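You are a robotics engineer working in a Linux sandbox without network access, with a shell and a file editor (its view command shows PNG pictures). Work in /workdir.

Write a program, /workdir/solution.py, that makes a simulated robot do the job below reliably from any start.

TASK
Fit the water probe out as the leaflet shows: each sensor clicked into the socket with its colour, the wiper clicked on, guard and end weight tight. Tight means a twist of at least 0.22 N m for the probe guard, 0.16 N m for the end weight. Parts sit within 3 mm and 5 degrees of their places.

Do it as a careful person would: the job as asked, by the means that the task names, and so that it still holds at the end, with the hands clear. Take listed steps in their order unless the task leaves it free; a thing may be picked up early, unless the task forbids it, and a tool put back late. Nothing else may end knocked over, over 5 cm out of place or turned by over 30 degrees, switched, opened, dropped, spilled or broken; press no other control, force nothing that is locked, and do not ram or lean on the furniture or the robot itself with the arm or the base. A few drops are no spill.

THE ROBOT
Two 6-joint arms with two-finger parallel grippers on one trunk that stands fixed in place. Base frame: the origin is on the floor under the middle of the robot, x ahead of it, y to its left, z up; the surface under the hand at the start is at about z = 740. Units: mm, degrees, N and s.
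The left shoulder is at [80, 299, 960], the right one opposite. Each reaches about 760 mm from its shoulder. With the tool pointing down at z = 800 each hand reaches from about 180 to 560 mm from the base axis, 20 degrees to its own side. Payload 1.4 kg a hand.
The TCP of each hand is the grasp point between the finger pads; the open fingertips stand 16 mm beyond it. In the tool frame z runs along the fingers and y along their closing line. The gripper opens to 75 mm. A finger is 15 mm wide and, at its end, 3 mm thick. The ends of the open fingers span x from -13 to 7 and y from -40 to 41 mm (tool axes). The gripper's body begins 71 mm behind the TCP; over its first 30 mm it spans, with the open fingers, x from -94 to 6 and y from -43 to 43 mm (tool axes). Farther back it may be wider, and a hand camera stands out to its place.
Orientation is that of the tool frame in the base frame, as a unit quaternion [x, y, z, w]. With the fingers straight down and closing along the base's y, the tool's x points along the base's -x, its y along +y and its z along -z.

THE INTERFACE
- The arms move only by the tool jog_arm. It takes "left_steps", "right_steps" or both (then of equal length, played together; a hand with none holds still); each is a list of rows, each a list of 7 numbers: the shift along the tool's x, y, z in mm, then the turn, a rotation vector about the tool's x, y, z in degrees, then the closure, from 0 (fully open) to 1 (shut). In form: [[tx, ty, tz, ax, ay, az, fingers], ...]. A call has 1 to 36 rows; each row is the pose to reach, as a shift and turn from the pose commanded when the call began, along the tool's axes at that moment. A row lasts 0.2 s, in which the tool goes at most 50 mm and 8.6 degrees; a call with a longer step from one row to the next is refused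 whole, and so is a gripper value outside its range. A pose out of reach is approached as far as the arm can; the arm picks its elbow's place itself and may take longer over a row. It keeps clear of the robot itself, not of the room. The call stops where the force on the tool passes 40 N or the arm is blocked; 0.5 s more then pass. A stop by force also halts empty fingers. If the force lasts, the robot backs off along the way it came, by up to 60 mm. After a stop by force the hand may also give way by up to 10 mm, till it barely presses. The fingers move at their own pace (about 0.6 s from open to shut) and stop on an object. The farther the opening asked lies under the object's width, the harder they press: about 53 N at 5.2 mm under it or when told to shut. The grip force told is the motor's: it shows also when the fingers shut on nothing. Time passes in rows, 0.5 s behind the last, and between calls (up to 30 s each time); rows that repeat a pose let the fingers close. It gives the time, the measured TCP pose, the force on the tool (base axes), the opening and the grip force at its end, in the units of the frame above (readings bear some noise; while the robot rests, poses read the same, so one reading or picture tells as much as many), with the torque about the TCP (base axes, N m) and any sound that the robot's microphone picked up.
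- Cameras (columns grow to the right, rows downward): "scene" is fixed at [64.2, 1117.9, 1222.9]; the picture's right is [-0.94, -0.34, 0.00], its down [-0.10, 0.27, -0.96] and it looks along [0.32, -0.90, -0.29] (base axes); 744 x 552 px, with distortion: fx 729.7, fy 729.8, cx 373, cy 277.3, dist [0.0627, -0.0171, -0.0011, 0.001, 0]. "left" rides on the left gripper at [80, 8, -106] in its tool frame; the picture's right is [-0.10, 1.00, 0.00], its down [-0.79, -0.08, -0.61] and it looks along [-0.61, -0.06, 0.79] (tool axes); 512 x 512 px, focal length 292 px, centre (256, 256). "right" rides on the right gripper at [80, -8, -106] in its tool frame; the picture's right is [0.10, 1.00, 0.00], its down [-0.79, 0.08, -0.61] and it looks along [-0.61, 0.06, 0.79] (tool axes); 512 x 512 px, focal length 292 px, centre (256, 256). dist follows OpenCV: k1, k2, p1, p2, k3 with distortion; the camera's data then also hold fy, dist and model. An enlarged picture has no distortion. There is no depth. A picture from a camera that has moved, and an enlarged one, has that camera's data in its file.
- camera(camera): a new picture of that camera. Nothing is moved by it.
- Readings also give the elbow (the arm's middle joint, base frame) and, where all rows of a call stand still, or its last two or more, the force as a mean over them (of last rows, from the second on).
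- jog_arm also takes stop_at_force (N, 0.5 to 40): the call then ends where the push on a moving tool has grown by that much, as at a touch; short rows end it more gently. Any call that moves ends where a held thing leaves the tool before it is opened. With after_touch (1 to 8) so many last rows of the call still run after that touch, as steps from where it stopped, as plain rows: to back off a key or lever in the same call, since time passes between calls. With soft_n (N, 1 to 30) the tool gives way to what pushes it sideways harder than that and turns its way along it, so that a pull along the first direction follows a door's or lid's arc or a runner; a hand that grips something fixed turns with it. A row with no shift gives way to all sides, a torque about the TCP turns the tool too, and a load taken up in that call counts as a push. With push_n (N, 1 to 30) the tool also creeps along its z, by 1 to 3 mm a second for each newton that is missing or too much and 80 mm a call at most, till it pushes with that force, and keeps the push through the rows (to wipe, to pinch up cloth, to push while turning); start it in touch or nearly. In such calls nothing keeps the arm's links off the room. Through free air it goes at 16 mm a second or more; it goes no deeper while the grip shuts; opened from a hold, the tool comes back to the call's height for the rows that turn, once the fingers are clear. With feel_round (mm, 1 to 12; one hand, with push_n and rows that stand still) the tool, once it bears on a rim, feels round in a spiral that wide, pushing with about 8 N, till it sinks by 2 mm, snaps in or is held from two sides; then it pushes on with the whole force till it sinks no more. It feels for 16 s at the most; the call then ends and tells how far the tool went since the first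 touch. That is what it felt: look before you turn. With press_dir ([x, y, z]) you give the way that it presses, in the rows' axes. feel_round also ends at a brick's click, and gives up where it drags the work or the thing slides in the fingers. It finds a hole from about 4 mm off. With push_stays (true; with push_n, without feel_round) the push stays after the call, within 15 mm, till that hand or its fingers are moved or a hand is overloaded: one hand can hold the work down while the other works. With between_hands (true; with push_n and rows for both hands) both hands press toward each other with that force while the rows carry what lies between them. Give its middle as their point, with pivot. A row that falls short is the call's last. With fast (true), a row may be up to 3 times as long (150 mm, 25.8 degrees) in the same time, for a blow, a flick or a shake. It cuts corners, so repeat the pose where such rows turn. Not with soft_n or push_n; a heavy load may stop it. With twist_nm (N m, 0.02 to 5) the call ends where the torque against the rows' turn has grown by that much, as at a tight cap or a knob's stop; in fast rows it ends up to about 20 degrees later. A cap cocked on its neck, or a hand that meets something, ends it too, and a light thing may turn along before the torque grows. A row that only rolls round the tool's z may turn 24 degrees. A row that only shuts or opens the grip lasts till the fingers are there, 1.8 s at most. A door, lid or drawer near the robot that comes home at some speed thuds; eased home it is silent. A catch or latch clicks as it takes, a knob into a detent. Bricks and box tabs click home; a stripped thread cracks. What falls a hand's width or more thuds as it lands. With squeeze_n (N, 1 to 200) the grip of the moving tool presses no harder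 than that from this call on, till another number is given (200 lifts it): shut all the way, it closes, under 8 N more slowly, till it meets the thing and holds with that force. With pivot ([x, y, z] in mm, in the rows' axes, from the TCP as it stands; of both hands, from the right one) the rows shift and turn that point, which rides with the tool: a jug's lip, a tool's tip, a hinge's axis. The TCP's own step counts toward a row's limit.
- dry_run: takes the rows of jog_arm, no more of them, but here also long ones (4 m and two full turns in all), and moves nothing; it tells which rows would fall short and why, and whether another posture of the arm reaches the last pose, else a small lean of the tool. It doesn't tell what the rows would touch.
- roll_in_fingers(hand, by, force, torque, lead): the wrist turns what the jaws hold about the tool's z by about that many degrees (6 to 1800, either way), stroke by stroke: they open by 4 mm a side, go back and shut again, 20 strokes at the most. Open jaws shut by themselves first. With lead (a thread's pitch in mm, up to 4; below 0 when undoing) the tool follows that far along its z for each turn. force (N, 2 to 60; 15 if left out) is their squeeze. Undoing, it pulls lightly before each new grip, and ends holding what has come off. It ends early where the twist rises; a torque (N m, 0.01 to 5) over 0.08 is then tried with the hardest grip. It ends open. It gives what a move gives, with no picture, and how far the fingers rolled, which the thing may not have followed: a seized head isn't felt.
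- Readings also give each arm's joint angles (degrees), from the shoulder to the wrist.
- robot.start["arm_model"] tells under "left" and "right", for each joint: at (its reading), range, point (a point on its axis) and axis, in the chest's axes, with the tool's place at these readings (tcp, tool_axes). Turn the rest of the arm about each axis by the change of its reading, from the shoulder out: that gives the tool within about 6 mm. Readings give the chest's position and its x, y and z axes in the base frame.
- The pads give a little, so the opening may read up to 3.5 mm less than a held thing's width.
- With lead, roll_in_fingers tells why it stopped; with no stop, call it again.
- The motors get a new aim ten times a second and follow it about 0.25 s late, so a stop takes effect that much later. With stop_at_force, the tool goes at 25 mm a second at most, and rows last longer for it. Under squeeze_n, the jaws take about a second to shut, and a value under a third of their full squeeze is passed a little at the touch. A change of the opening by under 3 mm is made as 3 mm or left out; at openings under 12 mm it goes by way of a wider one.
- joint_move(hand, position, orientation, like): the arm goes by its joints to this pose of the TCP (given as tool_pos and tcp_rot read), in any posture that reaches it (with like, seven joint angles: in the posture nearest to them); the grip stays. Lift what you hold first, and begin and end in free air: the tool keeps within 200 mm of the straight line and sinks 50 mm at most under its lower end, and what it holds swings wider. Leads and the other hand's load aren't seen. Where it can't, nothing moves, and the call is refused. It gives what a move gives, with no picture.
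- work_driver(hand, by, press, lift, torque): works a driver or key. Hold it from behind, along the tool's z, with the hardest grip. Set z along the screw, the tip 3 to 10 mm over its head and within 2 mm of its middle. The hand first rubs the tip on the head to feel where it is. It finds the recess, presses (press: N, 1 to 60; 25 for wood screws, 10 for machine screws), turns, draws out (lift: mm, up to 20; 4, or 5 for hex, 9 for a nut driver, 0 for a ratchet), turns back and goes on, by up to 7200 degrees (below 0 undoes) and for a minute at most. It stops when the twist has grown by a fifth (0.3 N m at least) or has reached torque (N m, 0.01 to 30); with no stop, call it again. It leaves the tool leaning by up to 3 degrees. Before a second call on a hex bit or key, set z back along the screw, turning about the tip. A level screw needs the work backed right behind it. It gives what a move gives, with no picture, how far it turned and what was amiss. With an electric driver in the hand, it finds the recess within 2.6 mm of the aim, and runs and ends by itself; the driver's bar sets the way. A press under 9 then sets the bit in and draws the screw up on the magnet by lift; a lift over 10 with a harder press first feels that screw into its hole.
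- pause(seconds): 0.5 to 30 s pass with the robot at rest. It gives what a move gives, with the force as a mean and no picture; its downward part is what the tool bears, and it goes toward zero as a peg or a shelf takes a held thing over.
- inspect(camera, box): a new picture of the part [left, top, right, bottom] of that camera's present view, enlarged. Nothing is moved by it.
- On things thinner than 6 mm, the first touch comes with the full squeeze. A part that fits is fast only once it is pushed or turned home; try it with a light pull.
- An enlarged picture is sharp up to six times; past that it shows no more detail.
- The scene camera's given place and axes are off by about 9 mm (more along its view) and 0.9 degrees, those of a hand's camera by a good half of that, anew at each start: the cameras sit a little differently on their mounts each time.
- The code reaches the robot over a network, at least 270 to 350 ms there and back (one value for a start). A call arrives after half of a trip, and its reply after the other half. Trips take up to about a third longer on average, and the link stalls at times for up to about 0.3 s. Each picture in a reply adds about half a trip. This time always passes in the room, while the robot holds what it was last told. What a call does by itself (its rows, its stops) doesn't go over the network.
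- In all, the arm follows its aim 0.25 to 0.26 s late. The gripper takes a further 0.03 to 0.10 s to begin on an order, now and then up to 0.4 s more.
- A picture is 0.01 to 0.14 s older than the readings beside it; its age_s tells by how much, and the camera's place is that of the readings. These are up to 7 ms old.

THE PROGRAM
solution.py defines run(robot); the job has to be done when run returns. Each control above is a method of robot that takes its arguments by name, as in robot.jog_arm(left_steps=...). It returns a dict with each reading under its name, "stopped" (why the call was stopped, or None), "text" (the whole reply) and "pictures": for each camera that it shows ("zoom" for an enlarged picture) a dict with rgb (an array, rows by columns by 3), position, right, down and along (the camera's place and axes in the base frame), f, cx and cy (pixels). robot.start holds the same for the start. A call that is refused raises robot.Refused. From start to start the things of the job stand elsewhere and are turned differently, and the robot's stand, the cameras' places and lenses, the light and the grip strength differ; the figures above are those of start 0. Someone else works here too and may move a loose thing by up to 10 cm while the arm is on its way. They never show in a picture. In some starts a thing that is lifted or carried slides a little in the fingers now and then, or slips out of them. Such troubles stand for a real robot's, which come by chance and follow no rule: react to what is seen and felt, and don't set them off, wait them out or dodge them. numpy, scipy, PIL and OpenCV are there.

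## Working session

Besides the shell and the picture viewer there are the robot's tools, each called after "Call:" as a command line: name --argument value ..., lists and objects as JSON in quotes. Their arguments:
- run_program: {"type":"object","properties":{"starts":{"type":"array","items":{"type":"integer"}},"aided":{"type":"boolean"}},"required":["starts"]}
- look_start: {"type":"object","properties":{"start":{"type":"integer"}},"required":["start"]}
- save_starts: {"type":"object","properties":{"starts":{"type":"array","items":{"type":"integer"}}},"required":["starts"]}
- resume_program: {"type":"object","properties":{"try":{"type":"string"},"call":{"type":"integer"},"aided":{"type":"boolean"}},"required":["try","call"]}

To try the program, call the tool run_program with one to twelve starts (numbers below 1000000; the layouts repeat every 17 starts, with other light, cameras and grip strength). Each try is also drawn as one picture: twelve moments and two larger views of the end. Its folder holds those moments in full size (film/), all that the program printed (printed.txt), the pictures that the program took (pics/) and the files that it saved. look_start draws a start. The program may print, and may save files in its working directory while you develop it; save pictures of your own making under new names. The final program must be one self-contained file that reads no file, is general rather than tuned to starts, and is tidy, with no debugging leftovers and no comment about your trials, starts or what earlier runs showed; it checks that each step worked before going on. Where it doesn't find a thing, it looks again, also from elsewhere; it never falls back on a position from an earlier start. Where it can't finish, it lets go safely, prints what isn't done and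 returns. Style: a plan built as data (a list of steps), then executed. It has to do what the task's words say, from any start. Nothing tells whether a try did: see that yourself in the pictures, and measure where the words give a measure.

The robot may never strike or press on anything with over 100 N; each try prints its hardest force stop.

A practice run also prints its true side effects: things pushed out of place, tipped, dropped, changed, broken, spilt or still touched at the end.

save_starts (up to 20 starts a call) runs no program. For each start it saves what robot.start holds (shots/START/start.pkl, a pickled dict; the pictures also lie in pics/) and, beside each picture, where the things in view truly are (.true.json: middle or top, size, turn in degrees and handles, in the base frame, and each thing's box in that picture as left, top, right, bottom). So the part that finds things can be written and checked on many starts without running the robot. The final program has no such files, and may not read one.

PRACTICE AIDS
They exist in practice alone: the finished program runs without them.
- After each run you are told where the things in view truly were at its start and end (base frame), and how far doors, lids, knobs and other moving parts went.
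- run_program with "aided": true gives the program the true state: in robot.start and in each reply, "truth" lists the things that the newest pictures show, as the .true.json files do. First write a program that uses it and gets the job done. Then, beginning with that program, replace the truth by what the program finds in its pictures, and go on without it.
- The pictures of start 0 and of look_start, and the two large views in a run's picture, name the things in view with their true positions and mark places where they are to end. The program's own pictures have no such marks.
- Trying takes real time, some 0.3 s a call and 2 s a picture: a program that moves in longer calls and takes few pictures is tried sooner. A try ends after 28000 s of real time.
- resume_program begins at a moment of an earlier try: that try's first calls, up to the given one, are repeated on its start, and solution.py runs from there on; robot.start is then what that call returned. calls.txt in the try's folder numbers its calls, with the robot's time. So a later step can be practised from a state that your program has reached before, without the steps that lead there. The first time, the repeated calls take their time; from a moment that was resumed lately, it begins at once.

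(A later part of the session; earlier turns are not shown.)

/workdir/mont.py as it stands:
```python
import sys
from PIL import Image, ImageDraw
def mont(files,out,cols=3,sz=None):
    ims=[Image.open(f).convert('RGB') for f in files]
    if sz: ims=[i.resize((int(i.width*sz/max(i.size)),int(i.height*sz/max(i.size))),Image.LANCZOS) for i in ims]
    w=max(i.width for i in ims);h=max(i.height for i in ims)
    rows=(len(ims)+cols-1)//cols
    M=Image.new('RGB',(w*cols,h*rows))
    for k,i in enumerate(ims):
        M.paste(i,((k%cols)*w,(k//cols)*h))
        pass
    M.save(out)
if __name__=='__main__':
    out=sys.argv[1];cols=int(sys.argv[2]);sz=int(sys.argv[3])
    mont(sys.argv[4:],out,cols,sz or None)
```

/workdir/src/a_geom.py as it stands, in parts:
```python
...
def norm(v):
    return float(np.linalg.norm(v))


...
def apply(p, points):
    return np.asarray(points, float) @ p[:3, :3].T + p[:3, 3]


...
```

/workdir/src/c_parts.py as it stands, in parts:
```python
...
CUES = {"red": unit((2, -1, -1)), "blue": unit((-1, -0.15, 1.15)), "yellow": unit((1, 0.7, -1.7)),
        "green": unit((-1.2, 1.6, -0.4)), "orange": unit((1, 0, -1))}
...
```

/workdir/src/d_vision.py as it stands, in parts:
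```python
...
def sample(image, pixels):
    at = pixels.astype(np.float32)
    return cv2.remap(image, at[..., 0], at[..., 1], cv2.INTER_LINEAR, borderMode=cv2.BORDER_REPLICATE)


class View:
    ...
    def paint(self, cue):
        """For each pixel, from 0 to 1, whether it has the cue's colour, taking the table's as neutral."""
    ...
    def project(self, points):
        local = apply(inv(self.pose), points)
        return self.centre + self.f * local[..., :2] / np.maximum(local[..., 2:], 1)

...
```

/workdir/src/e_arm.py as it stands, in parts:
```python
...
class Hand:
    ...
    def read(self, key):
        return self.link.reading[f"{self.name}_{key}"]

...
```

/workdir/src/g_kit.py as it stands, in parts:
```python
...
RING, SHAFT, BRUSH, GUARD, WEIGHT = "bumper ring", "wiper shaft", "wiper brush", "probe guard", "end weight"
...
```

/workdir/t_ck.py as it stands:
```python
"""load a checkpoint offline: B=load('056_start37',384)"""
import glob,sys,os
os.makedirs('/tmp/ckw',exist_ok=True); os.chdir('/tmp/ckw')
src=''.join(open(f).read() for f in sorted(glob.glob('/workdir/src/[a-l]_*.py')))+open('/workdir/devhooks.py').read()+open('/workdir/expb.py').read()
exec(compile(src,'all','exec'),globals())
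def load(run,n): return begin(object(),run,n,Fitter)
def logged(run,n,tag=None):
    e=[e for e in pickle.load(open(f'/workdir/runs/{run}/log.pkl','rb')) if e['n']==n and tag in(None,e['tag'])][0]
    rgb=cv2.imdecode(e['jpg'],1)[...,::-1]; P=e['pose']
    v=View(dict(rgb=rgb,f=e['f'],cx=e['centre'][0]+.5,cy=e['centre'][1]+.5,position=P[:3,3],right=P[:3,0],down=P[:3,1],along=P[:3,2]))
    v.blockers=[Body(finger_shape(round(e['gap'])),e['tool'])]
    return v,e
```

```bash
cd /workdir && cat src/e_arm.py src/f_room.py; cat devhooks.py expb.py; cat exp32.py
```

```text
# ------------------------------------------------------------------ arms

UPPER_ARM, FOREARM, WRIST_LINK = 264.0, 252.2, 74.0
WRIST_IN_TOOL = vec(-44, 0, -166)
STIFFNESS = vec(6, 6.9, 6, 0.35, 0.25, 0.16)
OFFSET_SPREAD = vec(0.3, 0.8, 1, 2.5, 2.5, 2.5, 10, 10)


def arm_base(side):
    return vec(60, 300 * side, 960)


def arm_posture(side, tools, offsets=np.zeros(6)):
    """For each tool pose, how many degrees the joints keep from their limits (below 0: out of reach),
    and the places of shoulder, elbow, wrist pitch joint and wrist."""
    def dot(a, b):
        return (a * b).sum(1)

    tools = np.reshape(tools, (-1, 4, 4))
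    wrist, fingers = tools[:, :3, :3] @ WRIST_IN_TOOL + tools[:, :3, 3], tools[:, :3, 2]
    out = (wrist - arm_base(side)) * (1, 1, 0)
    out /= np.linalg.norm(out, axis=1, keepdims=True)
    across = np.cross(UP, out)
    yaw = np.arcsin(dot(fingers, across).clip(-0.9999, 0.9999))
    link = (fingers - np.sin(yaw)[:, None] * across) / np.cos(yaw)[:, None]
    level_x = np.cross(across, link)
    roll = np.arctan2(dot(np.cross(level_x, tools[:, :3, 0]), fingers), dot(level_x, tools[:, :3, 0]))
    shoulder, joint = arm_base(side) + 20 * out, wrist - WRIST_LINK * link
    span, rise = dot(joint - shoulder, out), (joint - shoulder)[:, 2]
    cosine = (span ** 2 + rise ** 2 - UPPER_ARM ** 2 - FOREARM ** 2) / (2 * UPPER_ARM * FOREARM)
    bend = np.arccos(cosine.clip(-1, 1))
    lean = np.arctan2(span, rise) - np.arctan2(FOREARM * np.sin(bend), UPPER_ARM + FOREARM * np.cos(bend))
    elbow = shoulder + UPPER_ARM * (out * np.sin(lean)[:, None] + UP * np.cos(lean)[:, None])
    pitch = np.arctan2(dot(link, out), link[:, 2]) - lean - bend
    azimuth, lean, bend, pitch, yaw, roll = np.degrees([np.arctan2(out[:, 1], out[:, 0]), lean, bend, pitch, yaw, roll])
    spare = np.array([120 - abs(azimuth), lean + 45, np.minimum(bend - 12, 157 - bend),
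                      88 - abs(wrap(pitch - 13.76)), 80 - abs(yaw), 118 - abs(roll)]) - abs(offsets[:6, None])
    return np.minimum(spare.min(0), 1000 * (1 - cosine) - 12), (shoulder, elbow, joint, wrist)


def joint_lines(side, tool):
    """A point on each joint's axis, and the axes, from the shoulder out."""
    shoulder, elbow, joint, wrist = (place[0] for place in arm_posture(side, tool)[1])
    across = unit(np.cross(UP, shoulder - arm_base(side)))
    return (np.array([arm_base(side), shoulder, elbow, joint, wrist, wrist]),
            np.array([UP, across, across, across, np.cross(unit(wrist - joint), across), tool[:3, 2]]))


def jacobian(side, tool, point):
    """How a point that rides with the tool shifts (mm) and turns (degrees) for a degree of each joint."""
    places, axes = joint_lines(side, tool)
    return np.hstack([np.radians(np.cross(axes, point - places)), axes]).T


def give(side, tool, force):
    """How the command has to lead the tool (shift and turn) for the soft joints to push with this force."""
    moves = jacobian(side, tool, tool[:3, 3])
    return moves @ (np.degrees(moves[:3].T @ force) / 1000 / STIFFNESS)


class Trouble(Exception):
    """A step did not work out."""


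class Hand:
    """One arm with its gripper and camera. offsets are what the joints and the base's x and y truly have more
    than they read; mount corrects the camera's place on the fingers; aim is the commanded pose; load names what the
    fingers hold, origin is where it stood, held its pose in the tool frame, taken what that was at first, and width
    the opening that it left them."""

    def __init__(self, link, name):
        self.link, self.name, self.side = link, name, 1 if name == "left" else -1
        self.closure, self.mount, self.offsets = 0.0, np.eye(4), np.zeros(8)
        self.aim, self.sightings = self.tool, []
        self.load, self.grip, self.width = None, None, 0
        self.origin = self.held = self.taken = None

    def read(self, key):
        return self.link.reading[f"{self.name}_{key}"]

    @property
    def tool_as_read(self):
        return pose(self.read("tool_pos"), Rotation.from_quat(self.read("tcp_rot")).as_matrix())

    @property
    def tool(self):
        return self.truly(self.tool_as_read)

    def truly(self, tool):
        for place, axis, offset in reversed([*zip(*joint_lines(self.side, tool), self.offsets)]):
            tool = turned(tool, offset * axis, place)
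        return shifted(tool, (*self.offsets[6:], 0))

    def as_read(self, tool):
        read = tool
        for _ in range(3):
            read = read @ inv(self.truly(read)) @ tool
        return read

    @property
    def gap(self):
        return self.read("finger_gap")

    @property
    def force(self):
        return vec(*self.read("wrist_force"))

    @property
    def load_pose(self):
        return self.tool @ self.held

    def height_over(self, seat):
        return (inv(seat) @ self.load_pose)[2, 3]

    def off(self, seat):
        """How far the load is beside its seat's axis, at its foot or its middle, and how far above the seat."""
        foot, middle = apply(inv(seat) @ self.load_pose, [(0, 0, 0), KINDS[self.load].middle * UP])
        return max(norm(foot[:2]), norm(middle[:2]) - 2), foot[2]

    def twist_about(self, point):
        """The torque (N m) on the tool about the vertical through the point."""
        return self.read("wrist_torque")[2] + np.cross(self.tool[:3, 3] - point, self.force)[2] / 1000

    def send(self, path, **options):
        """One call through these commanded poses. Returns why it ended short, or None."""
        back = inv(self.as_read(self.aim))
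        steps = [back @ self.as_read(goal) for goal in path]
        rows = [[float(x) for x in (*step[:3, 3], *rotvec_of(step), self.closure)] for step in steps]
        reply = self.link.call("jog_arm", **{f"{self.name}_steps": rows}, **options)
        stopped = reply["stopped"] or ("out of reach" if "out of reach" in reply["text"] else None)
        self.aim = self.tool if stopped else path[-1]
        if self.load and self.gap < 0.6 * self.width:
            name, self.load = self.load, None
            raise Trouble(f"the {name} slipped out of the fingers")
        return stopped

    def move(self, *goals, stride=30, turn=7, rest=0, **options):
        """Takes the command through these poses."""
        path = [step for a, b in zip((self.aim, *goals), goals) for step in line_of(a, b, stride, turn)]
        path += path[-1:] * rest
        for first in range(0, len(path), 36):
            stopped = self.send(path[first:first + 36], **options)
            if stopped:
                return stopped
        return None

    def go(self, *goals, **options):
        """Takes the unloaded tool through these poses, making up for how it trails the command."""
        self.aim = self.tool
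        return self.move(*goals, **options)

    def ease_off(self):
        """Takes the command back to the tool, which then barely presses."""
        self.move(shifted(self.tool, -1.5 * UP), stride=10)

    def set_gap(self, gap, **options):
        self.closure = float(np.clip(1 - gap / 75, 0, 1))
        return self.move(self.aim, rest=1, **options)

    def view(self, around, border=8):
        """A picture from this hand, enlarged to the given points."""
        return self.placed(self.link.zoom(self.name, self.lens(), around, border))

    def wide_view(self):
        """The half of the picture that the fingers leave free, at twice the detail."""
        width, height = (int(x) for x in self.lens().size)
        halves = [self.link.call("inspect", camera=self.name, box=[left, 0, left + width // 2, height // 2])
                  ["pictures"]["zoom"] for left in (0, width // 2)]
        left, right = (half["rgb"].astype(float) for half in halves)
        gain = np.median((left[:, -2:] + 1) / (right[:, :2] + 1), axis=(0, 1))
        return self.placed(View({**halves[0], "rgb": np.hstack([left, right * gain]).clip(0, 255)}))

    def placed(self, view):
        lens = self.lens()
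        view.pose, view.blockers = lens.pose, lens.blockers
        return view

    def lens(self, tool=None):
        """The start picture's camera, put where the camera is now or would be at this tool pose."""
        view, tool = copy.copy(self.link.first_views[self.name]), self.tool if tool is None else tool
        view.pose = tool @ self.mount @ self.link.first_mounts[self.name]
        view.blockers = [Body(finger_shape(round(self.gap)), tool)]
        return view

    def measure_mount(self):
        """Corrects the camera's place by where it sees the fingers. Returns the agreement."""
        view = self.view(apply(self.tool, [(0, y, z) for y in (-48, 48) for z in (-35, 25)]))
        view.blockers = []
        fingers = Body(finger_shape(self.gap), self.tool, slack(8, 0.3))
        score = settle(view, fingers, 16, depths=(-18, -12, -6, 0, 6, 12, 18))
        if score > 0.6:
            self.mount = inv(fingers.pose) @ self.tool @ self.mount
        return score


class Link:
    """The robot's interface, with its latest readings."""

    def __init__(self, robot):
        self.robot, self.reading, self.sounds = robot, robot.start, ""
        self.first_views = {name: View(picture) for name, picture in robot.start["pictures"].items()}
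        self.hands = [Hand(self, name) for name in ("left", "right")]
        self.first_mounts = {hand.name: inv(hand.tool) @ self.first_views[hand.name].pose for hand in self.hands}

    def call(self, control, **arguments):
        reply = getattr(self.robot, control)(**arguments)
        if "left_tool_pos" in reply:
            self.reading = reply
            self.sounds += str(reply.get("heard", ""))
        return reply

    def heard_click(self):
        """Whether a catch was heard to take, and not to pop open since."""
        return any(sound in self.sounds.rpartition("pop")[2] for sound in ("snap", "click"))

    def heard_pop(self):
        return "pop" in self.sounds and not self.heard_click()

    def reconcile(self, hand, seen):
        """Takes one more sighting of the fixed, upright probe and finds the joint offsets that make all
        sightings agree. Returns the probe's pose."""
        hand.sightings.append((hand.tool_as_read, inv(hand.tool) @ seen))
        probe = upright((*seen[:2, 3], TABLE + PROBE_HEIGHT), azimuth_of(seen[:3, 0]))
        for _ in range(3):
            rows, errors = [], []
            for k, one in enumerate(self.hands):
                for read, relative in one.sightings:
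                    at, row = one.truly(read) @ relative, np.zeros((6, 19))
                    row[:, 8 * k:8 * k + 8] = np.hstack([jacobian(one.side, one.truly(read), at[:3, 3]), np.eye(6, 2)])
                    row[[0, 1, 5], [16, 17, 18]] = -1
                    weight = np.repeat([1, 4], 3) / (0.5 + norm(relative[:3, 3]) / 200)
                    rows.append(weight[:, None] * row)
                    errors.append(weight * np.r_[at[:3, 3] - probe[:3, 3], rotvec_of(at @ inv(probe))])
                rows.append(np.eye(19)[8 * k:8 * k + 8] / OFFSET_SPREAD[:, None])
                errors.append(one.offsets / OFFSET_SPREAD)
            change = np.linalg.lstsq(np.vstack(rows), -np.concatenate(errors), rcond=None)[0]
            probe = nudged(probe, vec(change[16], change[17], 0, 0, 0, change[18]))
            for k, one in enumerate(self.hands):
                one.offsets = one.offsets + change[8 * k:8 * k + 8]
        for one in self.hands:
            one.aim = one.tool
        return probe

    def zoom(self, camera, lens, around, border):
        pixels = lens.project(around).reshape(-1, 2)
        low, high = (np.clip(end, 0, lens.size) for end in (pixels.min(0) - border, pixels.max(0) + border))
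        half = lens.size / 2 * np.clip(((high - low) / lens.size).max(), 1 / 6, 1)
        middle = np.clip((low + high) / 2, half, lens.size - half)
        window = [int(round(x)) for x in (*(middle - half), *(middle + half))]
        return View(self.call("inspect", camera=camera, box=window)["pictures"]["zoom"])



# ------------------------------------------------------------------ moving among the things


def hand_balls(gap):
    """Balls (x, y, z, radius) in the tool frame that cover the fingers, the gripper and its camera."""
    balls = []
    for z in (16, 10, 3, -4, -12, -22, -34, -48, -62):
        depth, thickness = 13 + 0.87 * (16 - z), np.interp(-z, (-16, 9, 62), (2.8, 6.8, 28))
        balls += [(x, side * (gap / 2 + y), z, 0) for x in np.linspace(6, 6 - depth, 3 + int(depth / 30))
                  for y in (0, thickness) for side in (-1, 1)]
    balls += [(x, y, z, 8) for x in np.linspace(2, -90, 5) for y in np.linspace(-42, 42, 5) for z in (-68, -98)]
    balls += [(x, 0, -132 + 0.2 * x, 13) for x in (10, 30, 50)]
    balls += [(x, y, z, 9) for x, z in ((95, -123), (82, -109), (70, -120)) for y in (-20, 20)]
    return np.array(balls + [(84, 0, -111, 13), (-44, 0, -130, 42), (-44, 0, -166, 46)], float)


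def trunk_shape():
    """The robot's own platform with the feet of its arms."""
    shape = Shape().solid(box((-150, 175), (-460, 460), (810, 893)))
    return shape.solid(Tube(60, 893, 1060, (60, 300))).solid(Tube(60, 893, 1060, (60, -300)))


class Room:
    """What stands where, by name."""

    def __init__(self, things):
        self.things = things

    def others(self, *names):
        return [body for name, body in self.things.items() if name not in names]

    def but(self, *names):
        return Room({name: body for name, body in self.things.items() if name not in names})

    def plus(self, name, body):
        return Room({**self.things, name: body})

    def screened(self, point, eyes):
        """For each eye, whether something stands in or close to its line of sight to the point."""
        return np.any([body.shape.hides(apply(inv(body.pose), point), apply(inv(body.pose), eyes), 5)
                       for body in self.things.values()], axis=0)

    def clearance(self, hand, tools, gap, load=None):
        """For each tool pose: how far arm, hand and load (points in the tool frame) keep from the things,
        how far from the table, and the joints' spare degrees."""
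        tools = np.reshape(tools, (-1, 4, 4))
        spare, (_, elbow, joint, wrist) = arm_posture(hand.side, tools, hand.offsets)
        balls = hand_balls(gap)
        if load is not None:
            balls = np.vstack([balls, np.column_stack([load, np.zeros(len(load))])])
        forearm = [joint + share * (elbow - joint) for share in (0, 0.2, 0.4, 0.6)]
        arm = np.stack([(wrist + joint) / 2, *forearm], axis=1)
        points = np.hstack([balls[:, :3] @ tools[:, :3, :3].transpose(0, 2, 1) + tools[:, None, :3, 3], arm])
        radii = np.r_[balls[:, 3], np.full(arm.shape[1], 46)]
        room = np.full(points.shape[:2], 99.0)
        for body in self.things.values():
            skin = apply(body.pose, body.shape.skin())
            near = ((points > skin.min(0) - 80) & (points < skin.max(0) + 80)).all(2) & (spare > 0)[:, None]
            if near.any():
                room[near] = np.minimum(room[near], body.shape.distance(apply(inv(body.pose), points[near])))
        return (room - radii).min(1), (points[..., 2] - radii).min(1) - TABLE, spare

    def ease(self, hand, tools, gap, load=None):
        """How comfortable each tool pose is; below 0 it cannot be taken."""
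        room, height, spare = self.clearance(hand, tools, gap, load)
        worst = np.min([room - 1, height - 0.5, spare - 3], axis=0)
        comfort = np.minimum(3 * np.minimum(room, 6) + 0.5 * np.minimum(spare, 25), 1.5 * spare)
        return np.where(worst < 0, worst, comfort)

    def route(self, hand, goal, gap, load=None, margin=16):
        """Poses that lead the tool to the goal in straight lines, or None. Away from their ends the lines keep this
        margin (mm) from the things."""
        ends = [hand.tool, goal]
        ways_out = [(30, 0, 0), (70, 0, 0), (130, 0, 0), (20, 60, 0), (80, 80, 0), (160, 90, 0),
                    (40, 60, 75), (40, 60, -75)]
        nodes = ends + [shifted(end, lift * UP + back * heading(azimuth_of(arm_base(hand.side) - end[:3, 3]) + aside))
                        for end in ends for lift, back, aside in ways_out]
        nodes += [pitched(arm_base(hand.side) + out * heading(azimuth) + rise * UP, azimuth, pitch)
                  for azimuth in range(-60, 61, 30) for out, rise, pitch in ((300, -30, 20), (320, 110, 50))]
        room, height, spare = self.clearance(hand, nodes, gap, load)
        room = np.minimum(np.minimum(room, height), margin)
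        usable = (room > room[:2].min() - 0.5) & (spare > 3)
        usable[:2] = True
        length = np.array([[norm(a[:3, 3] - b[:3, 3]) + 2 * norm(rotvec_of(a @ inv(b))) + 20 for b in nodes]
                           for a in nodes]) * np.outer(usable, usable)
        checked = set()
        while True:
            before = dijkstra(length, indices=1, return_predecessors=True)[1]
            chain = [0]
            while chain[-1] > 1 or len(chain) == 1:
                chain.append(before[chain[-1]])
            if chain[-1] < 0:
                return None
            for a, b in set(zip(chain, chain[1:])) - checked:
                path = line_of(nodes[a], nodes[b], 8, 3)
                ways = np.linalg.norm(np.array(path)[:, None, :3, 3] - np.array(nodes)[[a, b], :3, 3], axis=2)
                needed = np.minimum((room[[a, b]] + 0.2 * (ways - 40).clip(0)).min(1), margin) - 1.5
                free, above, slack_left = self.clearance(hand, path, gap, load)
                if (np.minimum(free, above) < needed).any() or slack_left.min() < min(2, spare[a] - 1, spare[b] - 1):
                    length[a, b] = length[b, a] = 0
                checked.add((a, b))
            if all(length[a, b] for a, b in zip(chain, chain[1:])):
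                return [nodes[k] for k in chain[1:]]

# ---- development hooks (not part of the final program)
import pickle, os, sys, time as _time, traceback
np.set_printoptions(precision=2,suppress=True,linewidth=220)
_say=open('say.txt','a',buffering=1); LOG=[]; CALLS=[]; _N=[0]; _LAST={}
def say(*a): print(f'[{_N[0]}]',*a,file=_say)
_call0=Link.call
def _call(self,control,**arguments):
    try: r=_call0(self,control,**arguments)
    except Exception as e:
        say('REFUSED',control,e); raise
    _N[0]+=1
    CALLS.append(dict(n=_N[0],control=control,args=arguments,reply={k:v for k,v in r.items() if k not in('pictures','arm_model')},aims=[x.as_read(x.aim) for x in self.hands]))
    if 'truth' in r: _LAST['truth']={t['name']:t for t in r['truth']}
    if control in('jog_arm','pause','joint_move','roll_in_fingers'):
        h=[x for x in self.hands if x.name+'_steps' in arguments or arguments.get('hand')==x.name]
        extra=[l for l in r['text'].split('\n') if not l.startswith(('left_','right_','chest','t:','left joints','right joints'))]
        for x in h[:2] or self.hands[:1]:
            rows=arguments.get(x.name+'_steps'); e=''
            if rows:
                g=x.truly(x.as_read(x.aim)@pose(rows[-1][:3],rotation(rows[-1][3:6]))); e=f"n{len(rows)} err {x.tool[:3,3]-g[:3,3]} {rotvec_of(x.tool@inv(g))}"
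            say(f"  {x.name[0]} t{r['t']} {x.tool[:3,3]} {e} F{r[x.name+'_wrist_force']} T{r[x.name+'_wrist_torque']} gap {x.gap}/{r[x.name+'_finger_force']}",{k:(np.round(v,2).tolist()) for k,v in arguments.items() if not k.endswith('_steps') and k!='hand'} or '',' | '.join(extra))
    return r
Link.call=_call
def dump(tag,view,bodies=(),g=0.7):
    im=(255*(view.rgb/255.)**g).astype(np.uint8)
    cols=[(255,0,255),(0,255,255),(255,255,0),(255,128,0),(0,255,0),(255,255,255),(255,0,0)]
    for k,b in enumerate(bodies):
        for p in view.outline(b,bodies)[1]: cv2.circle(im,(int(p[0]*8+.5),int(p[1]*8+.5)),5,cols[k%7],-1,cv2.LINE_AA,3)
    cv2.putText(im,f'{_N[0]} {tag}',(4,16),0,0.5,(255,255,0),1)
    os.makedirs('dbg',exist_ok=True); cv2.imwrite(f'dbg/{_N[0]:04d}_{tag}.jpg',im[...,::-1],[1,88])
def keep(tag,view,**kw):
    LOG.append(dict(tag=tag,n=_N[0],rgb=view.rgb,pose=view.pose.copy(),f=view.f,centre=view.centre,**kw))
def save_log(): pickle.dump(LOG,open('log.pkl','wb')); pickle.dump(CALLS,open('calls.pkl','wb'))
class _P(pickle.Pickler):
    def persistent_id(self,o):
        if o is _LAST.get('robot'): return 'robot'
        if (isinstance(o,type) or type(o).__name__=='function') and globals().get(o.__name__) is o: return 'g:'+o.__name__
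class _U(pickle.Unpickler):
    def persistent_load(self,p): return _LAST['robot'] if p=='robot' else globals()[p[2:]]
def checkpoint(robot,obj,tag=''):
    _LAST['robot']=robot; os.makedirs('ck',exist_ok=True)
    _P(open(f'ck/{_N[0]}.pkl','wb')).dump(obj); say('CHECKPOINT',_N[0],tag)
def restore(robot,run,n):
    _LAST['robot']=robot; _N[0]=n
    return _U(open(f'/workdir/runs/{run}/ck/{n}.pkl','rb')).load()

TN={'bumper ring':'bumper ring','green sensor':'green oxygen sensor','blue sensor':'blue acidity sensor','yellow sensor':'yellow turbidity sensor','red sensor':'red conductivity sensor','wiper shaft':'wiper shaft','wiper brush':'wiper brush','probe guard':'probe guard','end weight':'end weight','sensor holder':'sensor holder','leaflet':'probe leaflet'}
def from_truth(T):
    out={}
    for n,tn in TN.items():
        if tn not in T: continue
        t=T[tn]; c=vec(*t['centre'])
        if n==GUARD and t['tilt']>45: at=pointing(c-66*heading(t['yaw']),heading(t['yaw']))
        else: at=upright((c[0],c[1],t['foot_top_z'][0]),t['yaw'])
        out[n]=Body(KINDS[n].shape,at)
    return out

def note(tag,view,bodies,hand,name,*a,**kw):
    say(tag,name,*a); dump(tag+'_'+str(name).split()[-1 if name not in SENSORS else 0],view,bodies)
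    ok,j=cv2.imencode('.jpg',view.rgb[...,::-1],[1,95])
    LOG.append(dict(tag=tag,n=_N[0],jpg=j,pose=view.pose.copy(),f=view.f,centre=view.centre,name=name,hand=hand.name,tool=hand.tool,gap=hand.gap,poses=[b.pose.copy() for b in bodies],T=_LAST.get('truth'),score=a[0],**kw))
def rel(h,P):
    r=inv(P)@h.tool@h.held; return np.r_[r[:3,3],np.degrees(r[:2,2])].round(1)
def true_rel(n):
    t=_LAST.get('truth',{}).get(TN[n]); return t and ('T',*map(int,t['centre'][:2]),int(t['foot_top_z'][0]),int(t['yaw']),t['tilt'])

def begin(robot,run,n,cls):
    B=restore(robot,run,n); B.__class__=cls; B.__dict__.setdefault("failed",[])
    for k,b in B.things.items():
        if k in KINDS and k!=PROBE: b.shape=KINDS[k].shape
    for h in B.hands:
        if h.load: h.grip=min(KINDS[h.load].carries,key=lambda g:norm(g.tool-h.grip.tool))
    return B
RUN={0:'013_start17',3:'013_start20',**{k:f'013_start{k}' for k in (1,2,4,5,6,7,8)},**{k:f'014_start{k}' for k in range(9,17)}}
def layout_truth(robot):
    T0={t['name']:t for t in robot.start['truth']}
    for k,r in RUN.items():
        T=pickle.load(open(f'/workdir/runs/{r}/log.pkl','rb'))[-1]['T']
        if all(norm(vec(*T[n]['centre'])-T0[n]['centre'])<4 for n in T0 if n in T): say('layout',k); return T

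def run(robot):
    B=begin(robot,*RESUME,Fitter)
    try:
        h=min(B.hands,key=lambda h:norm((h.tool-B.seat_of(BRUSH))[:3,3])); B.fitted.remove(BRUSH); axis=B.seat_of(BRUSH)[:3,3]; t0=h.tool
        say('probe yaw',azimuth_of(B.things[PROBE].pose[:3,0]),'brush',azimuth_of(B.seat_of(BRUSH)[:3,0]),'tool',inv(B.seat_of(BRUSH))@t0)
        for lift,turn in ((0,0),(30,0),(60,0),(90,0),(60,25),(30,25),(0,25),(0,-25),(30,-25),(60,-25)):
            goal=shifted(turned(t0,turn*UP,axis),lift*UP); e=B.room.ease(h,[goal],h.gap)[0]
            say('view',lift,turn,round(e))
            if e>0:
                B.things[BRUSH]=Body(KINDS[BRUSH].shape,B.seat_of(BRUSH)); h.go(goal); B.gauge(h,BRUSH,3)
    except Exception: say(traceback.format_exc()[-900:])
    save_log()
```

```bash
cd /workdir && cat sy.sh; ./sy.sh 068_start76 'TROUBLE|STEP|confirm|look |choice|gripped|load|wide|CHECK' 190 | head -90
```

```text
#!/bin/bash
# sy.sh run [pattern]: non-motion lines
grep -v '^\[[0-9]*\]   [lr] t' /workdir/runs/$1/say.txt | grep -E "${2:-.}" | cut -c1-${3:-170}
[256] CHECKPOINT 256 wiper shaft
[256] STEP wiper shaft 1 368.0
[262] confirm sensor holder 0.97 [408. 223. 753.] 0 ('T', 415, 222, 740, -94, 0)
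[263] confirm wiper shaft 0.94 [403. 179. 794.] -1 ('T', 409, 179, 743, -109, 12)
[264] confirm wiper shaft 0.68 [872.  22. 745.] -1 ('T', 409, 179, 743, -109, 12)
[265] confirm wiper shaft 0.55 [744. -17. 748.] 2 ('T', 409, 179, 743, -109, 12)
[266] confirm wiper shaft 0.37 [902. 291. 795.] 4 ('T', 409, 179, 743, -109, 12)
[267] confirm wiper shaft 0.46 [617. 276. 793.] 2 ('T', 409, 179, 743, -109, 12)
[268] confirm wiper shaft 0.37 [901. 293. 819.] 3 ('T', 409, 179, 743, -109, 12)
[269] confirm wiper shaft 0.75 [838. 289. 821.] 4 ('T', 409, 179, 743, -109, 12)
[270] confirm wiper brush 0.85 [399. 128. 782.] 2 ('T', 408, 126, 766, -94, 1)
[271] confirm probe guard 0.77 [ 354. -225.  764.] -5 ('T', 360, -226, 740, 165, 90)
[272] confirm end weight 0.33 [ 306. -204.  747.] -3 ('T', 560, -245, 740, 71, 0)
[273] confirm end weight 0.27 [920.  74. 746.] -5 ('T', 560, -245, 740, 71, 0)
[274] confirm leaflet 0.5 [ 527. -187.  892.] 20 None
[275] confirm leaflet 0.3 [559. 132. 853.] -19 None
[279] confirm end weight 0.15 [408.  72. 749.] -2 ('T', 560, -245, 740, 71, 0)
[280] confirm end weight 0.28 [671. 177. 746.] -5 ('T', 560, -245, 740, 71, 0)
[281] confirm leaflet 0.92 [694.  74. 869.] -3 None
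[286] confirm end weight 0.86 [ 552. -246.  749.] -2 ('T', 560, -245, 740, 71, 0)
[286] choice wiper shaft right 0 22 False
[288] look wiper shaft 0.9 [405.67 179.16 750.76] [ 2.88 -0.01  7.3 ] [-5.32 -6.63  0.3 ] ('T', 409, 179, 743, -109, 12)
[290] look wiper shaft 0.98 [407.   175.9  748.35] [ 1.33 -3.27 -2.41] [-0.93 -0.22 -2.35] ('T', 409, 179, 743, -109, 12)
[294] gripped 10.6 [ 1.87 -0.53  1.06]
[297] load wiper shaft 0.81 [ 4.56  1.75 -2.8 ] [-0.38  3.84  1.3 ] 194
[298] TROUBLE the wiper shaft slipped out of the fingers ('T', 542, 212, 738, 69, 90)
[298] CHECKPOINT 298 wiper shaft
[298] STEP wiper shaft 62 470.9
[305] confirm sensor holder 0.99 [406. 222. 753.] 1 ('T', 413, 222, 740, -95, 0)
[306] confirm wiper shaft 0.64 [ 392. -294.  750.] 4 ('T', 545, 226, 738, 66, 90)
[307] confirm wiper shaft 0.65 [763. -27. 742.] -4 ('T', 545, 226, 738, 66, 90)
[308] confirm wiper shaft 0.51 [861. 288. 798.] 7 ('T', 545, 226, 738, 66, 90)
[309] confirm wiper shaft 0.45 [506.  43. 787.] -4 ('T', 545, 226, 738, 66, 90)
[310] confirm wiper shaft 0.38 [898. 291. 819.] 2 ('T', 545, 226, 738, 66, 90)
[311] confirm wiper shaft 0.75 [841. 287. 822.] 5 ('T', 545, 226, 738, 66, 90)
[312] confirm wiper brush 0.87 [396. 126. 783.] 3 ('T', 405, 126, 766, -95, 1)
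[313] confirm probe guard 0.77 [ 354. -227.  767.] -2 ('T', 360, -226, 740, 165, 90)
[314] confirm end weight 0.25 [ 307. -208.  748.] -3 ('T', 560, -245, 740, 71, 0)
[315] confirm end weight 0.36 [602. 253. 748.] -3 ('T', 560, -245, 740, 71, 0)
[316] confirm leaflet 0.31 [549. 125. 846.] -26 None
[317] confirm leaflet 0.94 [699.  75. 872.] 0 None
[321] confirm wiper shaft 0.4 [489.  89. 745.] -1 ('T', 545, 226, 738, 66, 90)
[322] confirm wiper shaft 0.38 [367. 293. 750.] 4 ('T', 545, 226, 738, 66, 90)
[323] confirm wiper shaft 0.46 [517.  42. 786.] -4 ('T', 545, 226, 738, 66, 90)
[324] confirm wiper shaft 0.46 [573. 232. 796.] 5 ('T', 545, 226, 738, 66, 90)
[325] confirm wiper shaft 0.4 [609.  43. 812.] -4 ('T', 545, 226, 738, 66, 90)
[326] confirm wiper shaft 0.4 [583. 137. 814.] -2 ('T', 545, 226, 738, 66, 90)
[327] confirm end weight 0.17 [506.  83. 752.] 2 ('T', 560, -245, 740, 71, 0)
[328] confirm end weight 0.25 [468.  70. 746.] -4 ('T', 560, -245, 740, 71, 0)
[333] confirm wiper shaft 0.79 [529. 217. 747.] 1 ('T', 545, 226, 738, 66, 90)
[334] confirm wiper shaft 0.77 [454.  22. 743.] -3 ('T', 545, 226, 738, 66, 90)
[335] confirm wiper shaft 0.39 [450.   5. 789.] -1 ('T', 545, 226, 738, 66, 90)
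[336] confirm wiper shaft 0.49 [ 615. -147.  791.] 1 ('T', 545, 226, 738, 66, 90)
[337] confirm wiper shaft 0.58 [ 611. -145.  825.] 8 ('T', 545, 226, 738, 66, 90)
[338] confirm wiper shaft 0.32 [592. -13. 818.] 1 ('T', 545, 226, 738, 66, 90)
[339] confirm end weight 0.87 [ 555. -247.  748.] -2 ('T', 560, -245, 740, 71, 0)
[343] confirm wiper shaft 0.4 [437.  13. 744.] -2 ('T', 545, 226, 738, 66, 90)
[344] confirm wiper shaft 0.4 [440.  30. 740.] -6 ('T', 545, 226, 738, 66, 90)
[345] confirm wiper shaft 0.65 [ 364. -267.  793.] 2 ('T', 545, 226, 738, 66, 90)
[346] confirm wiper shaft 0.56 [ 627. -143.  803.] 12 ('T', 545, 226, 738, 66, 90)
[347] confirm wiper shaft 0.62 [ 348. -269.  816.] 0 ('T', 545, 226, 738, 66, 90)
[348] confirm wiper shaft 0.57 [ 603. -152.  819.] 3 ('T', 545, 226, 738, 66, 90)
[352] confirm wiper shaft 0.79 [532. 220. 743.] -3 ('T', 545, 226, 738, 66, 90)
[353] confirm wiper shaft 0.6 [453.  21. 745.] -1 ('T', 545, 226, 738, 66, 90)
[354] confirm wiper shaft 0.85 [ 646. -140.  789.] -2 ('T', 545, 226, 738, 66, 90)
[355] confirm wiper shaft 0.46 [ 627. -142.  790.] 0 ('T', 545, 226, 738, 66, 90)
[356] confirm wiper shaft 0.56 [ 627. -144.  812.] -5 ('T', 545, 226, 738, 66, 90)
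[357] confirm wiper shaft 0.46 [610.  -6. 818.] 2 ('T', 545, 226, 738, 66, 90)
[362] confirm wiper shaft 0.75 [511.  73. 747.] 1 ('T', 545, 226, 738, 66, 90)
[363] confirm wiper shaft 0.56 [527.  73. 748.] 2 ('T', 545, 226, 738, 66, 90)
[364] confirm wiper shaft 0.47 [598. 270. 788.] -3 ('T', 545, 226, 738, 66, 90)
[365] confirm wiper shaft 0.51 [592. 211. 793.] 2 ('T', 545, 226, 738, 66, 90)
[366] confirm wiper shaft 0.54 [584. 128. 826.] 9 ('T', 545, 226, 738, 66, 90)
[367] confirm wiper shaft 0.49 [610.  38. 820.] 3 ('T', 545, 226, 738, 66, 90)
[371] confirm wiper shaft 0.51 [364. 294. 751.] 5 ('T', 545, 226, 738, 66, 90)
[372] confirm wiper shaft 0.7 [627. 277. 742.] -4 ('T', 545, 226, 738, 66, 90)
[373] confirm wiper shaft 0.33 [482. 244. 789.] -1 ('T', 545, 226, 738, 66, 90)
[374] confirm wiper shaft 0.39 [586. 238. 784.] -6 ('T', 545, 226, 738, 66, 90)
[375] confirm wiper shaft 0.33 [461. 257. 813.] -3 ('T', 545, 226, 738, 66, 90)
[376] confirm wiper shaft 0.42 [555. 240. 812.] -4 ('T', 545, 226, 738, 66, 90)
[380] confirm wiper shaft 0.4 [582. 204. 754.] 8 ('T', 545, 226, 738, 66, 90)
[381] confirm wiper shaft 0.71 [620. 277. 746.] 0 ('T', 545, 226, 738, 66, 90)
[382] confirm wiper shaft 0.48 [590. 231. 786.] -5 ('T', 545, 226, 738, 66, 90)
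[383] confirm wiper shaft 0.32 [524. 237. 792.] 1 ('T', 545, 226, 738, 66, 90)
[384] confirm wiper shaft 0.46 [568. 241. 813.] -3 ('T', 545, 226, 738, 66, 90)
[385] confirm wiper shaft 0.34 [519. 251. 809.] -7 ('T', 545, 226, 738, 66, 90)
[390] confirm wiper shaft 0.51 [ 601. -115.  751.] 5 ('T', 545, 226, 738, 66, 90)
[391] confirm wiper shaft 0.67 [ 615. -106.  735.] -11 ('T', 545, 226, 738, 66, 90)
[392] confirm wiper shaft 0.41 [931. -84. 793.] 2 ('T', 545, 226, 738, 66, 90)
[393] confirm wiper shaft 0.37 [970. -67. 793.] 3 ('T', 545, 226, 738, 66, 90)
```

```bash
cd /workdir && ls runs/068_start76/dbg | grep -E '0333|0352|0334|0354|0311|0362|0457|0480|0535|0549|0263'; python3 mont.py /tmp/m.png 4 380 $(ls runs/068_start76/dbg/* | grep -E '0333|0352|0334|0354|0311|0362|0480|0263')
```

```text
0263_confirm_shaft.jpg
0311_confirm_shaft.jpg
0333_confirm_shaft.jpg
0334_confirm_shaft.jpg
0352_confirm_shaft.jpg
0354_confirm_shaft.jpg
0362_confirm_shaft.jpg
0457_look_shaft.jpg
0480_look_shaft.jpg
0535_confirm_shaft.jpg
0549_look_shaft.jpg
```

View /tmp/m.png

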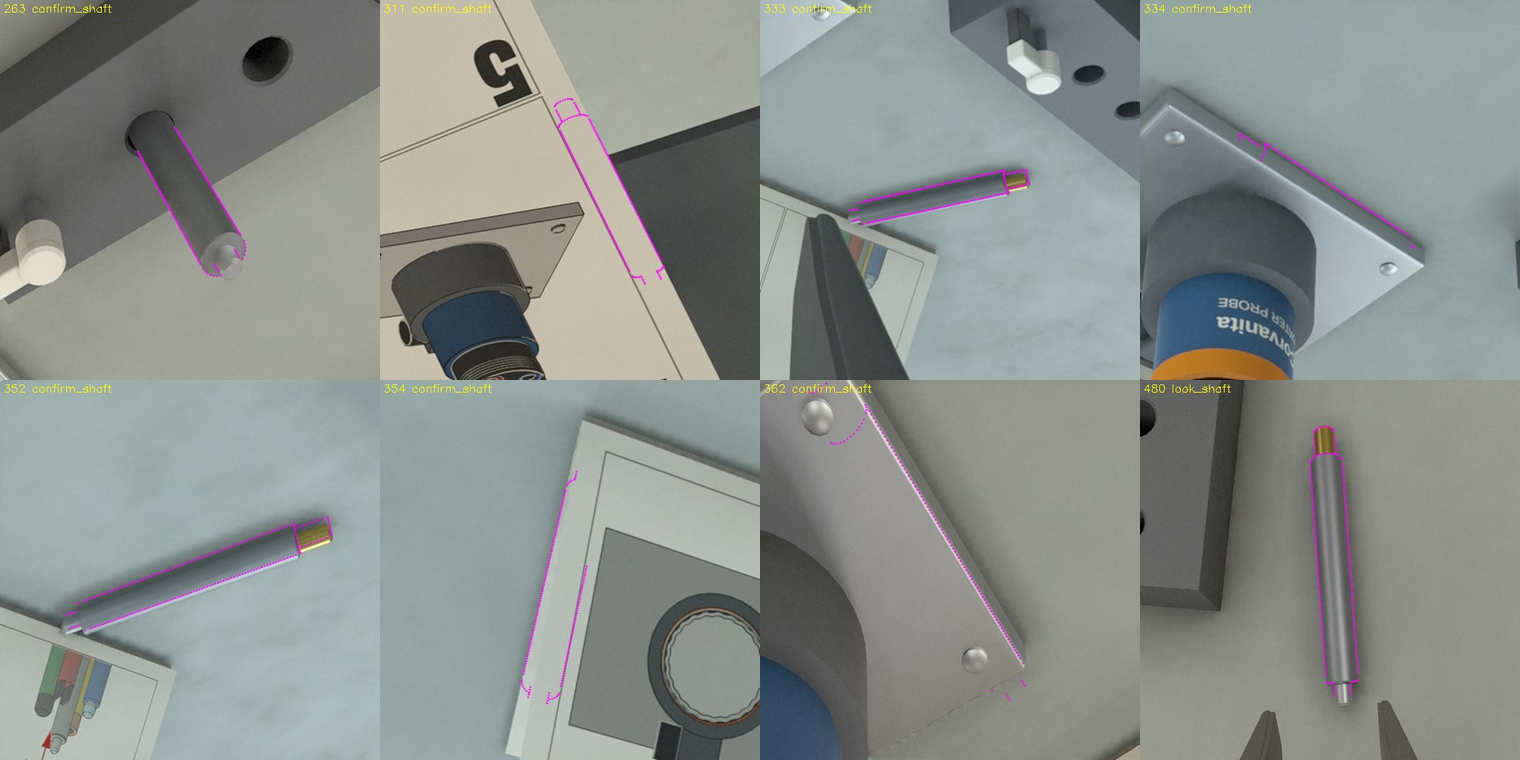

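```bash
cd /workdir && awk -F'[][]' '$2>=291 && $2<=298' runs/068_start76/say.txt | cut -c1-250; ls runs | grep 066 | tr '\n' ' '; echo; grep -n -B12 -m1 'slipped' runs/066_start76/say.txt | cut -c1-250; cat > /tmp/t1.py <<'E'
exec(open("/workdir/t_ck.py").read())
L=pickle.load(open('/workdir/runs/068_start76/log.pkl','rb'))
for e in L:
    if e['name']==SHAFT and e['tag'] in('confirm','look') and e['score']>0.6:
        v,e=logged('068_start76',e['n'],e['tag']); P=e['poses'][0]
        px=v.project(apply(P,[(0,0,z) for z in (3,5,7,9)]))
        t=e['T'].get('wiper shaft'); d=norm(apply(P,(0,0,51))-t['centre']) if t else -1
        print(e['n'],e['tag'],e['score'],round(d),sample(v.paint(CUES['yellow']),px[None])[0].round(2),sample(v.rgb,px[None])[0][1],np.median(v.rgb.reshape(-1,3),axis=0))
E
python3 /tmp/t1.py
```

```text
[291]   r t460.2 [393.7  183.14 842.88] n3 err [ 0.87  0.66 -0.43] [ 0.27 -0.29  0.04] F[-3.3, -6.1, 0.5] T[0.07, 0.03, 0.03] gap 24.8/0.0  
[291] reach 0 [ 0.87  0.65 -0.43]
[292]   r t462.1 [393.41 182.95 844.89] n5 err [0.57 0.46 1.58] [ 0.24 -0.01  0.05] F[-3.1, -4.4, 0.7] T[0.02, 0.01, -0.02] gap 24.8/0.1  
[292] reach 1 [0.57 0.46 1.57]
[293]   r t463.7 [393.43 181.47 841.04] n4 err [ 0.59 -1.02 -2.27] [-0.4   0.16 -0.05] F[-6.7, -8.6, 1.2] T[0.03, -0.04, -0.03] gap 24.8/0.1  
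[293] reach 2 [ 0.59 -1.02 -2.27]
[294]   r t465.1 [393.23 181.57 841.33] n2 err [ 0.39 -0.91 -1.98] [-0.48  0.11 -0.09] F[1.2, -0.2, 2.1] T[-0.07, 0.05, -0.05] gap 10.6/52.2 {'squeeze_n': 200} 
[294] gripped 10.6 [ 1.87 -0.53  1.06]
[295]   r t466.4 [391.92 182.67 852.95] n2 err [-1.31  1.11 -0.38] [0.25 0.31 0.  ] F[4.2, 8.8, -2.2] T[0.02, -0.01, 0.03] gap 11.9/0.0  
[296]   r t468.0 [393.14 180.27 881.5 ] n4 err [-0.09 -1.3  -1.83] [-0.1   0.08  0.1 ] F[-0.7, -0.9, -2.7] T[0.09, 0.01, 0.0] gap 10.6/52.8  
[297] load wiper shaft 0.81 [ 4.56  1.75 -2.8 ] [-0.38  3.84  1.3 ] 194
[298]   r t470.9 [440.93 102.27 962.17] n10 err [-55.9   93.61 -69.93] [-5.55 -1.4  29.53] F[0.1, 0.6, -0.6] T[0.0, -0.03, -0.01] gap 0.0/40.5  stopped in row 5 (right hand): the held thing left the tool; the commanded pose is now the measured one
[298] TROUBLE the wiper shaft slipped out of the fingers ('T', 542, 212, 738, 69, 90)
[298] CHECKPOINT 298 wiper shaft
[298] STEP wiper shaft 62 470.9
066_start75 066_start76 066_start77 066_start78 066_start79 066_start80 066_start81 066_start82 066_start83 066_start84 066_start85 066_start86 
364-[248]   l t357.6 [367.43 185.98 901.58] n7 err [-2.14  0.73  1.45] [ 0.45  0.67 -0.19] F[3.9, -1.5, -0.5] T[-0.01, 0.0, -0.06] gap 24.8/0.0  
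365-[249] look wiper shaft 0.99 [402.88 173.76 746.07] [-3.07  1.73  2.07] [ 0.24 -0.11  0.  ] ('T', 411, 172, 744, -94, 0)
366-[250]   l t359.6 [383.55 179.88 859.5 ] n2 err [ 3.29 -1.54  2.31] [-0.39 -0.94 -0.01] F[-0.2, 1.3, 3.7] T[0.05, 0.12, -0.07] gap 24.8/0.2  
367-[251] look wiper shaft 1.0 [401.13 171.85 745.4 ] [-1.75 -1.91 -0.67] [-0.05  0.18  0.02] ('T', 411, 172, 744, -94, 0)
368-[252]   l t361.7 [395.43 173.99 841.89] n3 err [-0.87  0.68  0.35] [0.28 0.1  0.18] F[-2.4, 2.0, 0.9] T[0.01, -0.05, -0.01] gap 24.8/0.0  
369-[252] reach 0 [-0.86  0.66  0.38]
370-[253]   l t363.1 [396.16 173.41 840.78] n3 err [-0.14  0.09 -0.77] [-0.11 -0.12  0.03] F[-1.2, -0.8, 3.7] T[0.11, 0.06, 0.02] gap 24.8/0.0  
371-[253] reach 1 [-0.13  0.08 -0.73]
372-[254]   l t364.5 [395.84 172.41 840.22] n2 err [-0.46 -0.91 -1.33] [ 0.01 -0.04 -0.19] F[-1.9, 1.2, 1.3] T[-0.03, -0.07, -0.03] gap 10.6/51.9 {'squeeze_n': 200} 
373-[254] gripped 10.6 [ 1.03 -1.03  0.79]
374-[255]   l t365.7 [395.32 173.85 850.89] n2 err [-0.52  1.46 -1.36] [0.08 0.14 0.16] F[0.6, -1.5, -2.7] T[0.0, -0.02, 0.03] gap 10.6/52.6  
375-[256]   l t368.0 [396.54 171.31 881.84] n4 err [ 0.7  -1.08 -0.41] [-0.07 -0.08 -0.14] F[1.3, 0.2, -0.5] T[-0.06, -0.04, -0.01] gap 0.0/40.1  stopped in row 4 (left hand): the held thing left the tool; the commanded pose is now the measured one
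376:[256] TROUBLE the wiper shaft slipped out of the fingers ('T', 409, 179, 743, -109, 12)
263 confirm 0.94 6 [0. 0. 0. 0.] [39 39 39] [81. 82. 78.]
264 confirm 0.68 492 [0. 0. 0. 0.] [81 76 65] [170. 159. 138.]
269 confirm 0.75 444 [0. 0. 0. 0.] [186 175 153] [147. 151. 137.]
288 look 0.9 12 [0. 0. 0. 0.] [55 65 67] [119. 137. 136.]
290 look 0.98 9 [0. 0. 0. 0.] [55 64 69] [ 94. 107. 107.]
306 confirm 0.64 542 [0. 0. 0. 0.] [52 51 49] [138. 140. 126.]
307 confirm 0.65 334 [0. 0. 0. 0.] [19 18 14] [165. 155. 136.]
311 confirm 0.75 312 [0. 0. 0. 0.] [175 167 144] [140. 144. 130.]
333 confirm 0.79 19 [1. 1. 1. 1.] [75 70 30] [123. 143. 141.]
334 confirm 0.77 223 [0. 0. 0. 0.] [74 85 87] [117. 135. 133.]
345 confirm 0.65 527 [0. 0. 0. 0.] [48 56 58] [106. 123. 121.]
347 confirm 0.62 537 [0. 0. 0. 0.] [32 36 39] [102. 119. 117.]
352 confirm 0.79 15 [1. 1. 1. 1.] [80 73 28] [131. 151. 149.]
354 confirm 0.85 382 [0. 0. 0. 0.] [151 161 152] [115. 135. 133.]
362 confirm 0.75 157 [0. 0. 0. 0.] [119 119 117] [110. 111. 102.]
372 confirm 0.7 96 [0. 0. 0. 0.] [157 149 128] [140. 142. 128.]
381 confirm 0.71 91 [0. 0. 0. 0.] [151 144 126] [123. 125. 112.]
391 confirm 0.67 339 [0. 0. 0. 0.] [54 57 50] [113. 131. 129.]
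406 confirm 0.76 11 [0. 0. 0. 0.] [44 49 45] [134. 154. 152.]
407 confirm 0.81 10 [1. 1. 1. 1.] [71 67 30] [116. 135. 133.]
416 confirm 0.74 193 [0. 0. 0. 0.] [53 46 38] [123. 121. 109.]
420 confirm 0.63 301 [0. 0. 0. 0.] [57 56 51] [120. 114. 102.]
457 look 0.61 12 [1. 1. 1. 1.] [116  91  37] [118. 120. 108.]
459 look 0.84 13 [1. 1. 1. 1.] [175 145  73] [110. 112. 100.]
480 look 0.94 18 [1. 1. 1. 0.] [89 70 25] [109. 111. 100.]
519 confirm 0.68 621 [0. 0. 0. 0.] [52 52 50] [139. 142. 128.]
520 confirm 0.63 542 [0. 0. 0. 0.] [16 16 14] [148. 141. 122.]
522 confirm 0.74 438 [0. 0. 0. 0.] [173 165 144] [140. 143. 130.]
523 confirm 0.69 513 [0. 0. 0. 0.] [174 165 144] [142. 146. 132.]
535 confirm 0.97 12 [1. 1. 1. 1.] [247 229 130] [109. 111. 101.]
549 look 0.78 64 [1.   1.   1.   0.88] [112  89  36] [114. 116. 104.]
588 confirm 0.68 545 [0. 0. 0. 0.] [19 18 14] [156. 148. 129.]
589 confirm 0.67 623 [0. 0. 0. 0.] [57 56 54] [143. 145. 131.]
590 confirm 0.65 500 [0. 0. 0. 0.] [176 165 143] [138. 142. 128.]
604 confirm 0.73 13 [0. 0. 0. 0.] [114 117 106] [111. 114. 104.]
616 confirm 0.69 30 [0. 0. 0. 0.] [ 91 105 106] [139. 159. 158.]
634 confirm 0.68 311 [0. 0. 0. 0.] [114 128 135] [118. 137. 135.]
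653 confirm 0.66 245 [0. 0. 0. 0.] [65 62 50] [132. 135. 121.]
654 confirm 0.67 251 [0. 0. 0. 0.] [79 80 72] [132. 135. 121.]
672 confirm 0.64 503 [0. 0. 0. 0.] [147 159 149] [128. 148. 146.]
673 confirm 0.65 596 [0. 0. 0. 0.] [176 189 180] [119. 139. 137.]
675 confirm 0.61 732 [0. 0. 0. 0.] [28 36 38] [ 93. 109. 111.]
676 confirm 0.74 684 [0. 0. 0. 0.] [113 131 131] [ 84.  99. 101.]
682 confirm 0.64 565 [0. 0. 0. 0.] [146 158 146] [135. 156. 155.]
688 confirm 0.74 17 [0. 0. 0. 0.] [ 89 100 102] [134. 154. 153.]
689 confirm 0.78 312 [0. 0. 0. 0.] [27 36 34] [115. 132. 130.]
698 confirm 0.74 379 [0. 0. 0. 0.] [130  75  40] [126. 124. 112.]
702 confirm 0.68 528 [0. 0. 0. 0.] [179 180 175] [121. 124. 112.]
```

```bash
cd /workdir && ls runs/068_start76/ runs/068_start76/pics | head -20; ls runs/068_start76/pics | wc -l; sed -n 1,187p src/b_shapes.py | grep -n -A22 '^class Shape'; python3 - <<'E'
import pickle
C=pickle.load(open('/workdir/runs/068_start76/calls.pkl','rb'))
print([(c['n'],c['args']['camera'][0]) for c in C if c['control']=='inspect' and c['args']['box'][:2]==[0,0] and c['args']['box'][2:]==[256,256]])
E
```

```text
runs/068_start76/:
calls.pkl
calls.txt
ck
dbg
film
film.png
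log.pkl
pics
printed.txt
say.txt
solution.py

runs/068_start76/pics:
299_zoom.json
299_zoom.png
300_zoom.json
300_zoom.png
301_zoom.json
301_zoom.png
698
71:class Shape:
72-    def __init__(self, spacing=1.5):
73-        self.spacing, self.solids, self.flanks, self.fixed, self.blank = spacing, [], [], [], []
74-
75-    def _shares(self, length, fewest):
76-        count = max(fewest, int(length / self.spacing))
77-        return (np.arange(count) + 0.5) / count
78-
79-    def solid(self, solid):
80-        self.solids.append(solid)
81-        return self
82-
83-    def flank(self, radius, low, high, cue=NO_CUE, at=(0, 0)):
84-        """The two outlines of a cylinder."""
85-        self.flanks.append((radius, low + (high - low) * self._shares(high - low, 3), vec(*at), cue))
86-        return self
87-
88-    def circle(self, radius, z, cue=NO_CUE, inner=(-1, 0), at=(0, 0), facing=0):
89-        """inner: the (radial, axial) way to the cue's side; facing: 1 for the near half only, -1 for the far."""
90-        angle = 2 * np.pi * self._shares(2 * np.pi * radius, 20)
91-        out = np.column_stack([np.cos(angle), np.sin(angle), 0 * angle])
92-        self.fixed.append(np.column_stack([vec(*at, z) + radius * out, np.cross(UP, out),
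93-                                           inner[0] * out + inner[1] * UP, 0 * out + cue, facing * out]))
[(260, 'l'), (277, 'l'), (284, 'r'), (303, 'l'), (319, 'l'), (331, 'r'), (341, 'r'), (350, 'r'), (360, 'l'), (369, 'l'), (378, 'l'), (388, 'r'), (397, 'r'), (404, 'r'), (414, 'l'), (423, 'l'), (426, 'l'), (430, 'r'), (433, 'r'), (436, 'r'), (440, 'l'), (443, 'l'), (446, 'l'), (450, 'r'), (453, 'r'), (482, 'l'), (485, 'l'), (489, 'r'), (492, 'r'), (495, 'r'), (499, 'l'), (502, 'l'), (505, 'l'), (509, 'r'), (512, 'r'), (516, 'l'), (532, 'l'), (544, 'r'), (551, 'l'), (554, 'l'), (558, 'r'), (561, 'r'), (564, 'r'), (568, 'l'), (571, 'l'), (574, 'l'), (578, 'r'), (581, 'r'), (585, 'l'), (601, 'l'), (613, 'r'), (623, 'r'), (632, 'r'), (642, 'l'), (651, 'l'), (660, 'l'), (670, 'r'), (679, 'r'), (686, 'r'), (696, 'l'), (705, 'l'), (708, 'l'), (712, 'r'), (715, 'r'), (718, 'r'), (722, 'l'), (725, 'l'), (728, 'l'), (732, 'r'), (735, 'r')]
```

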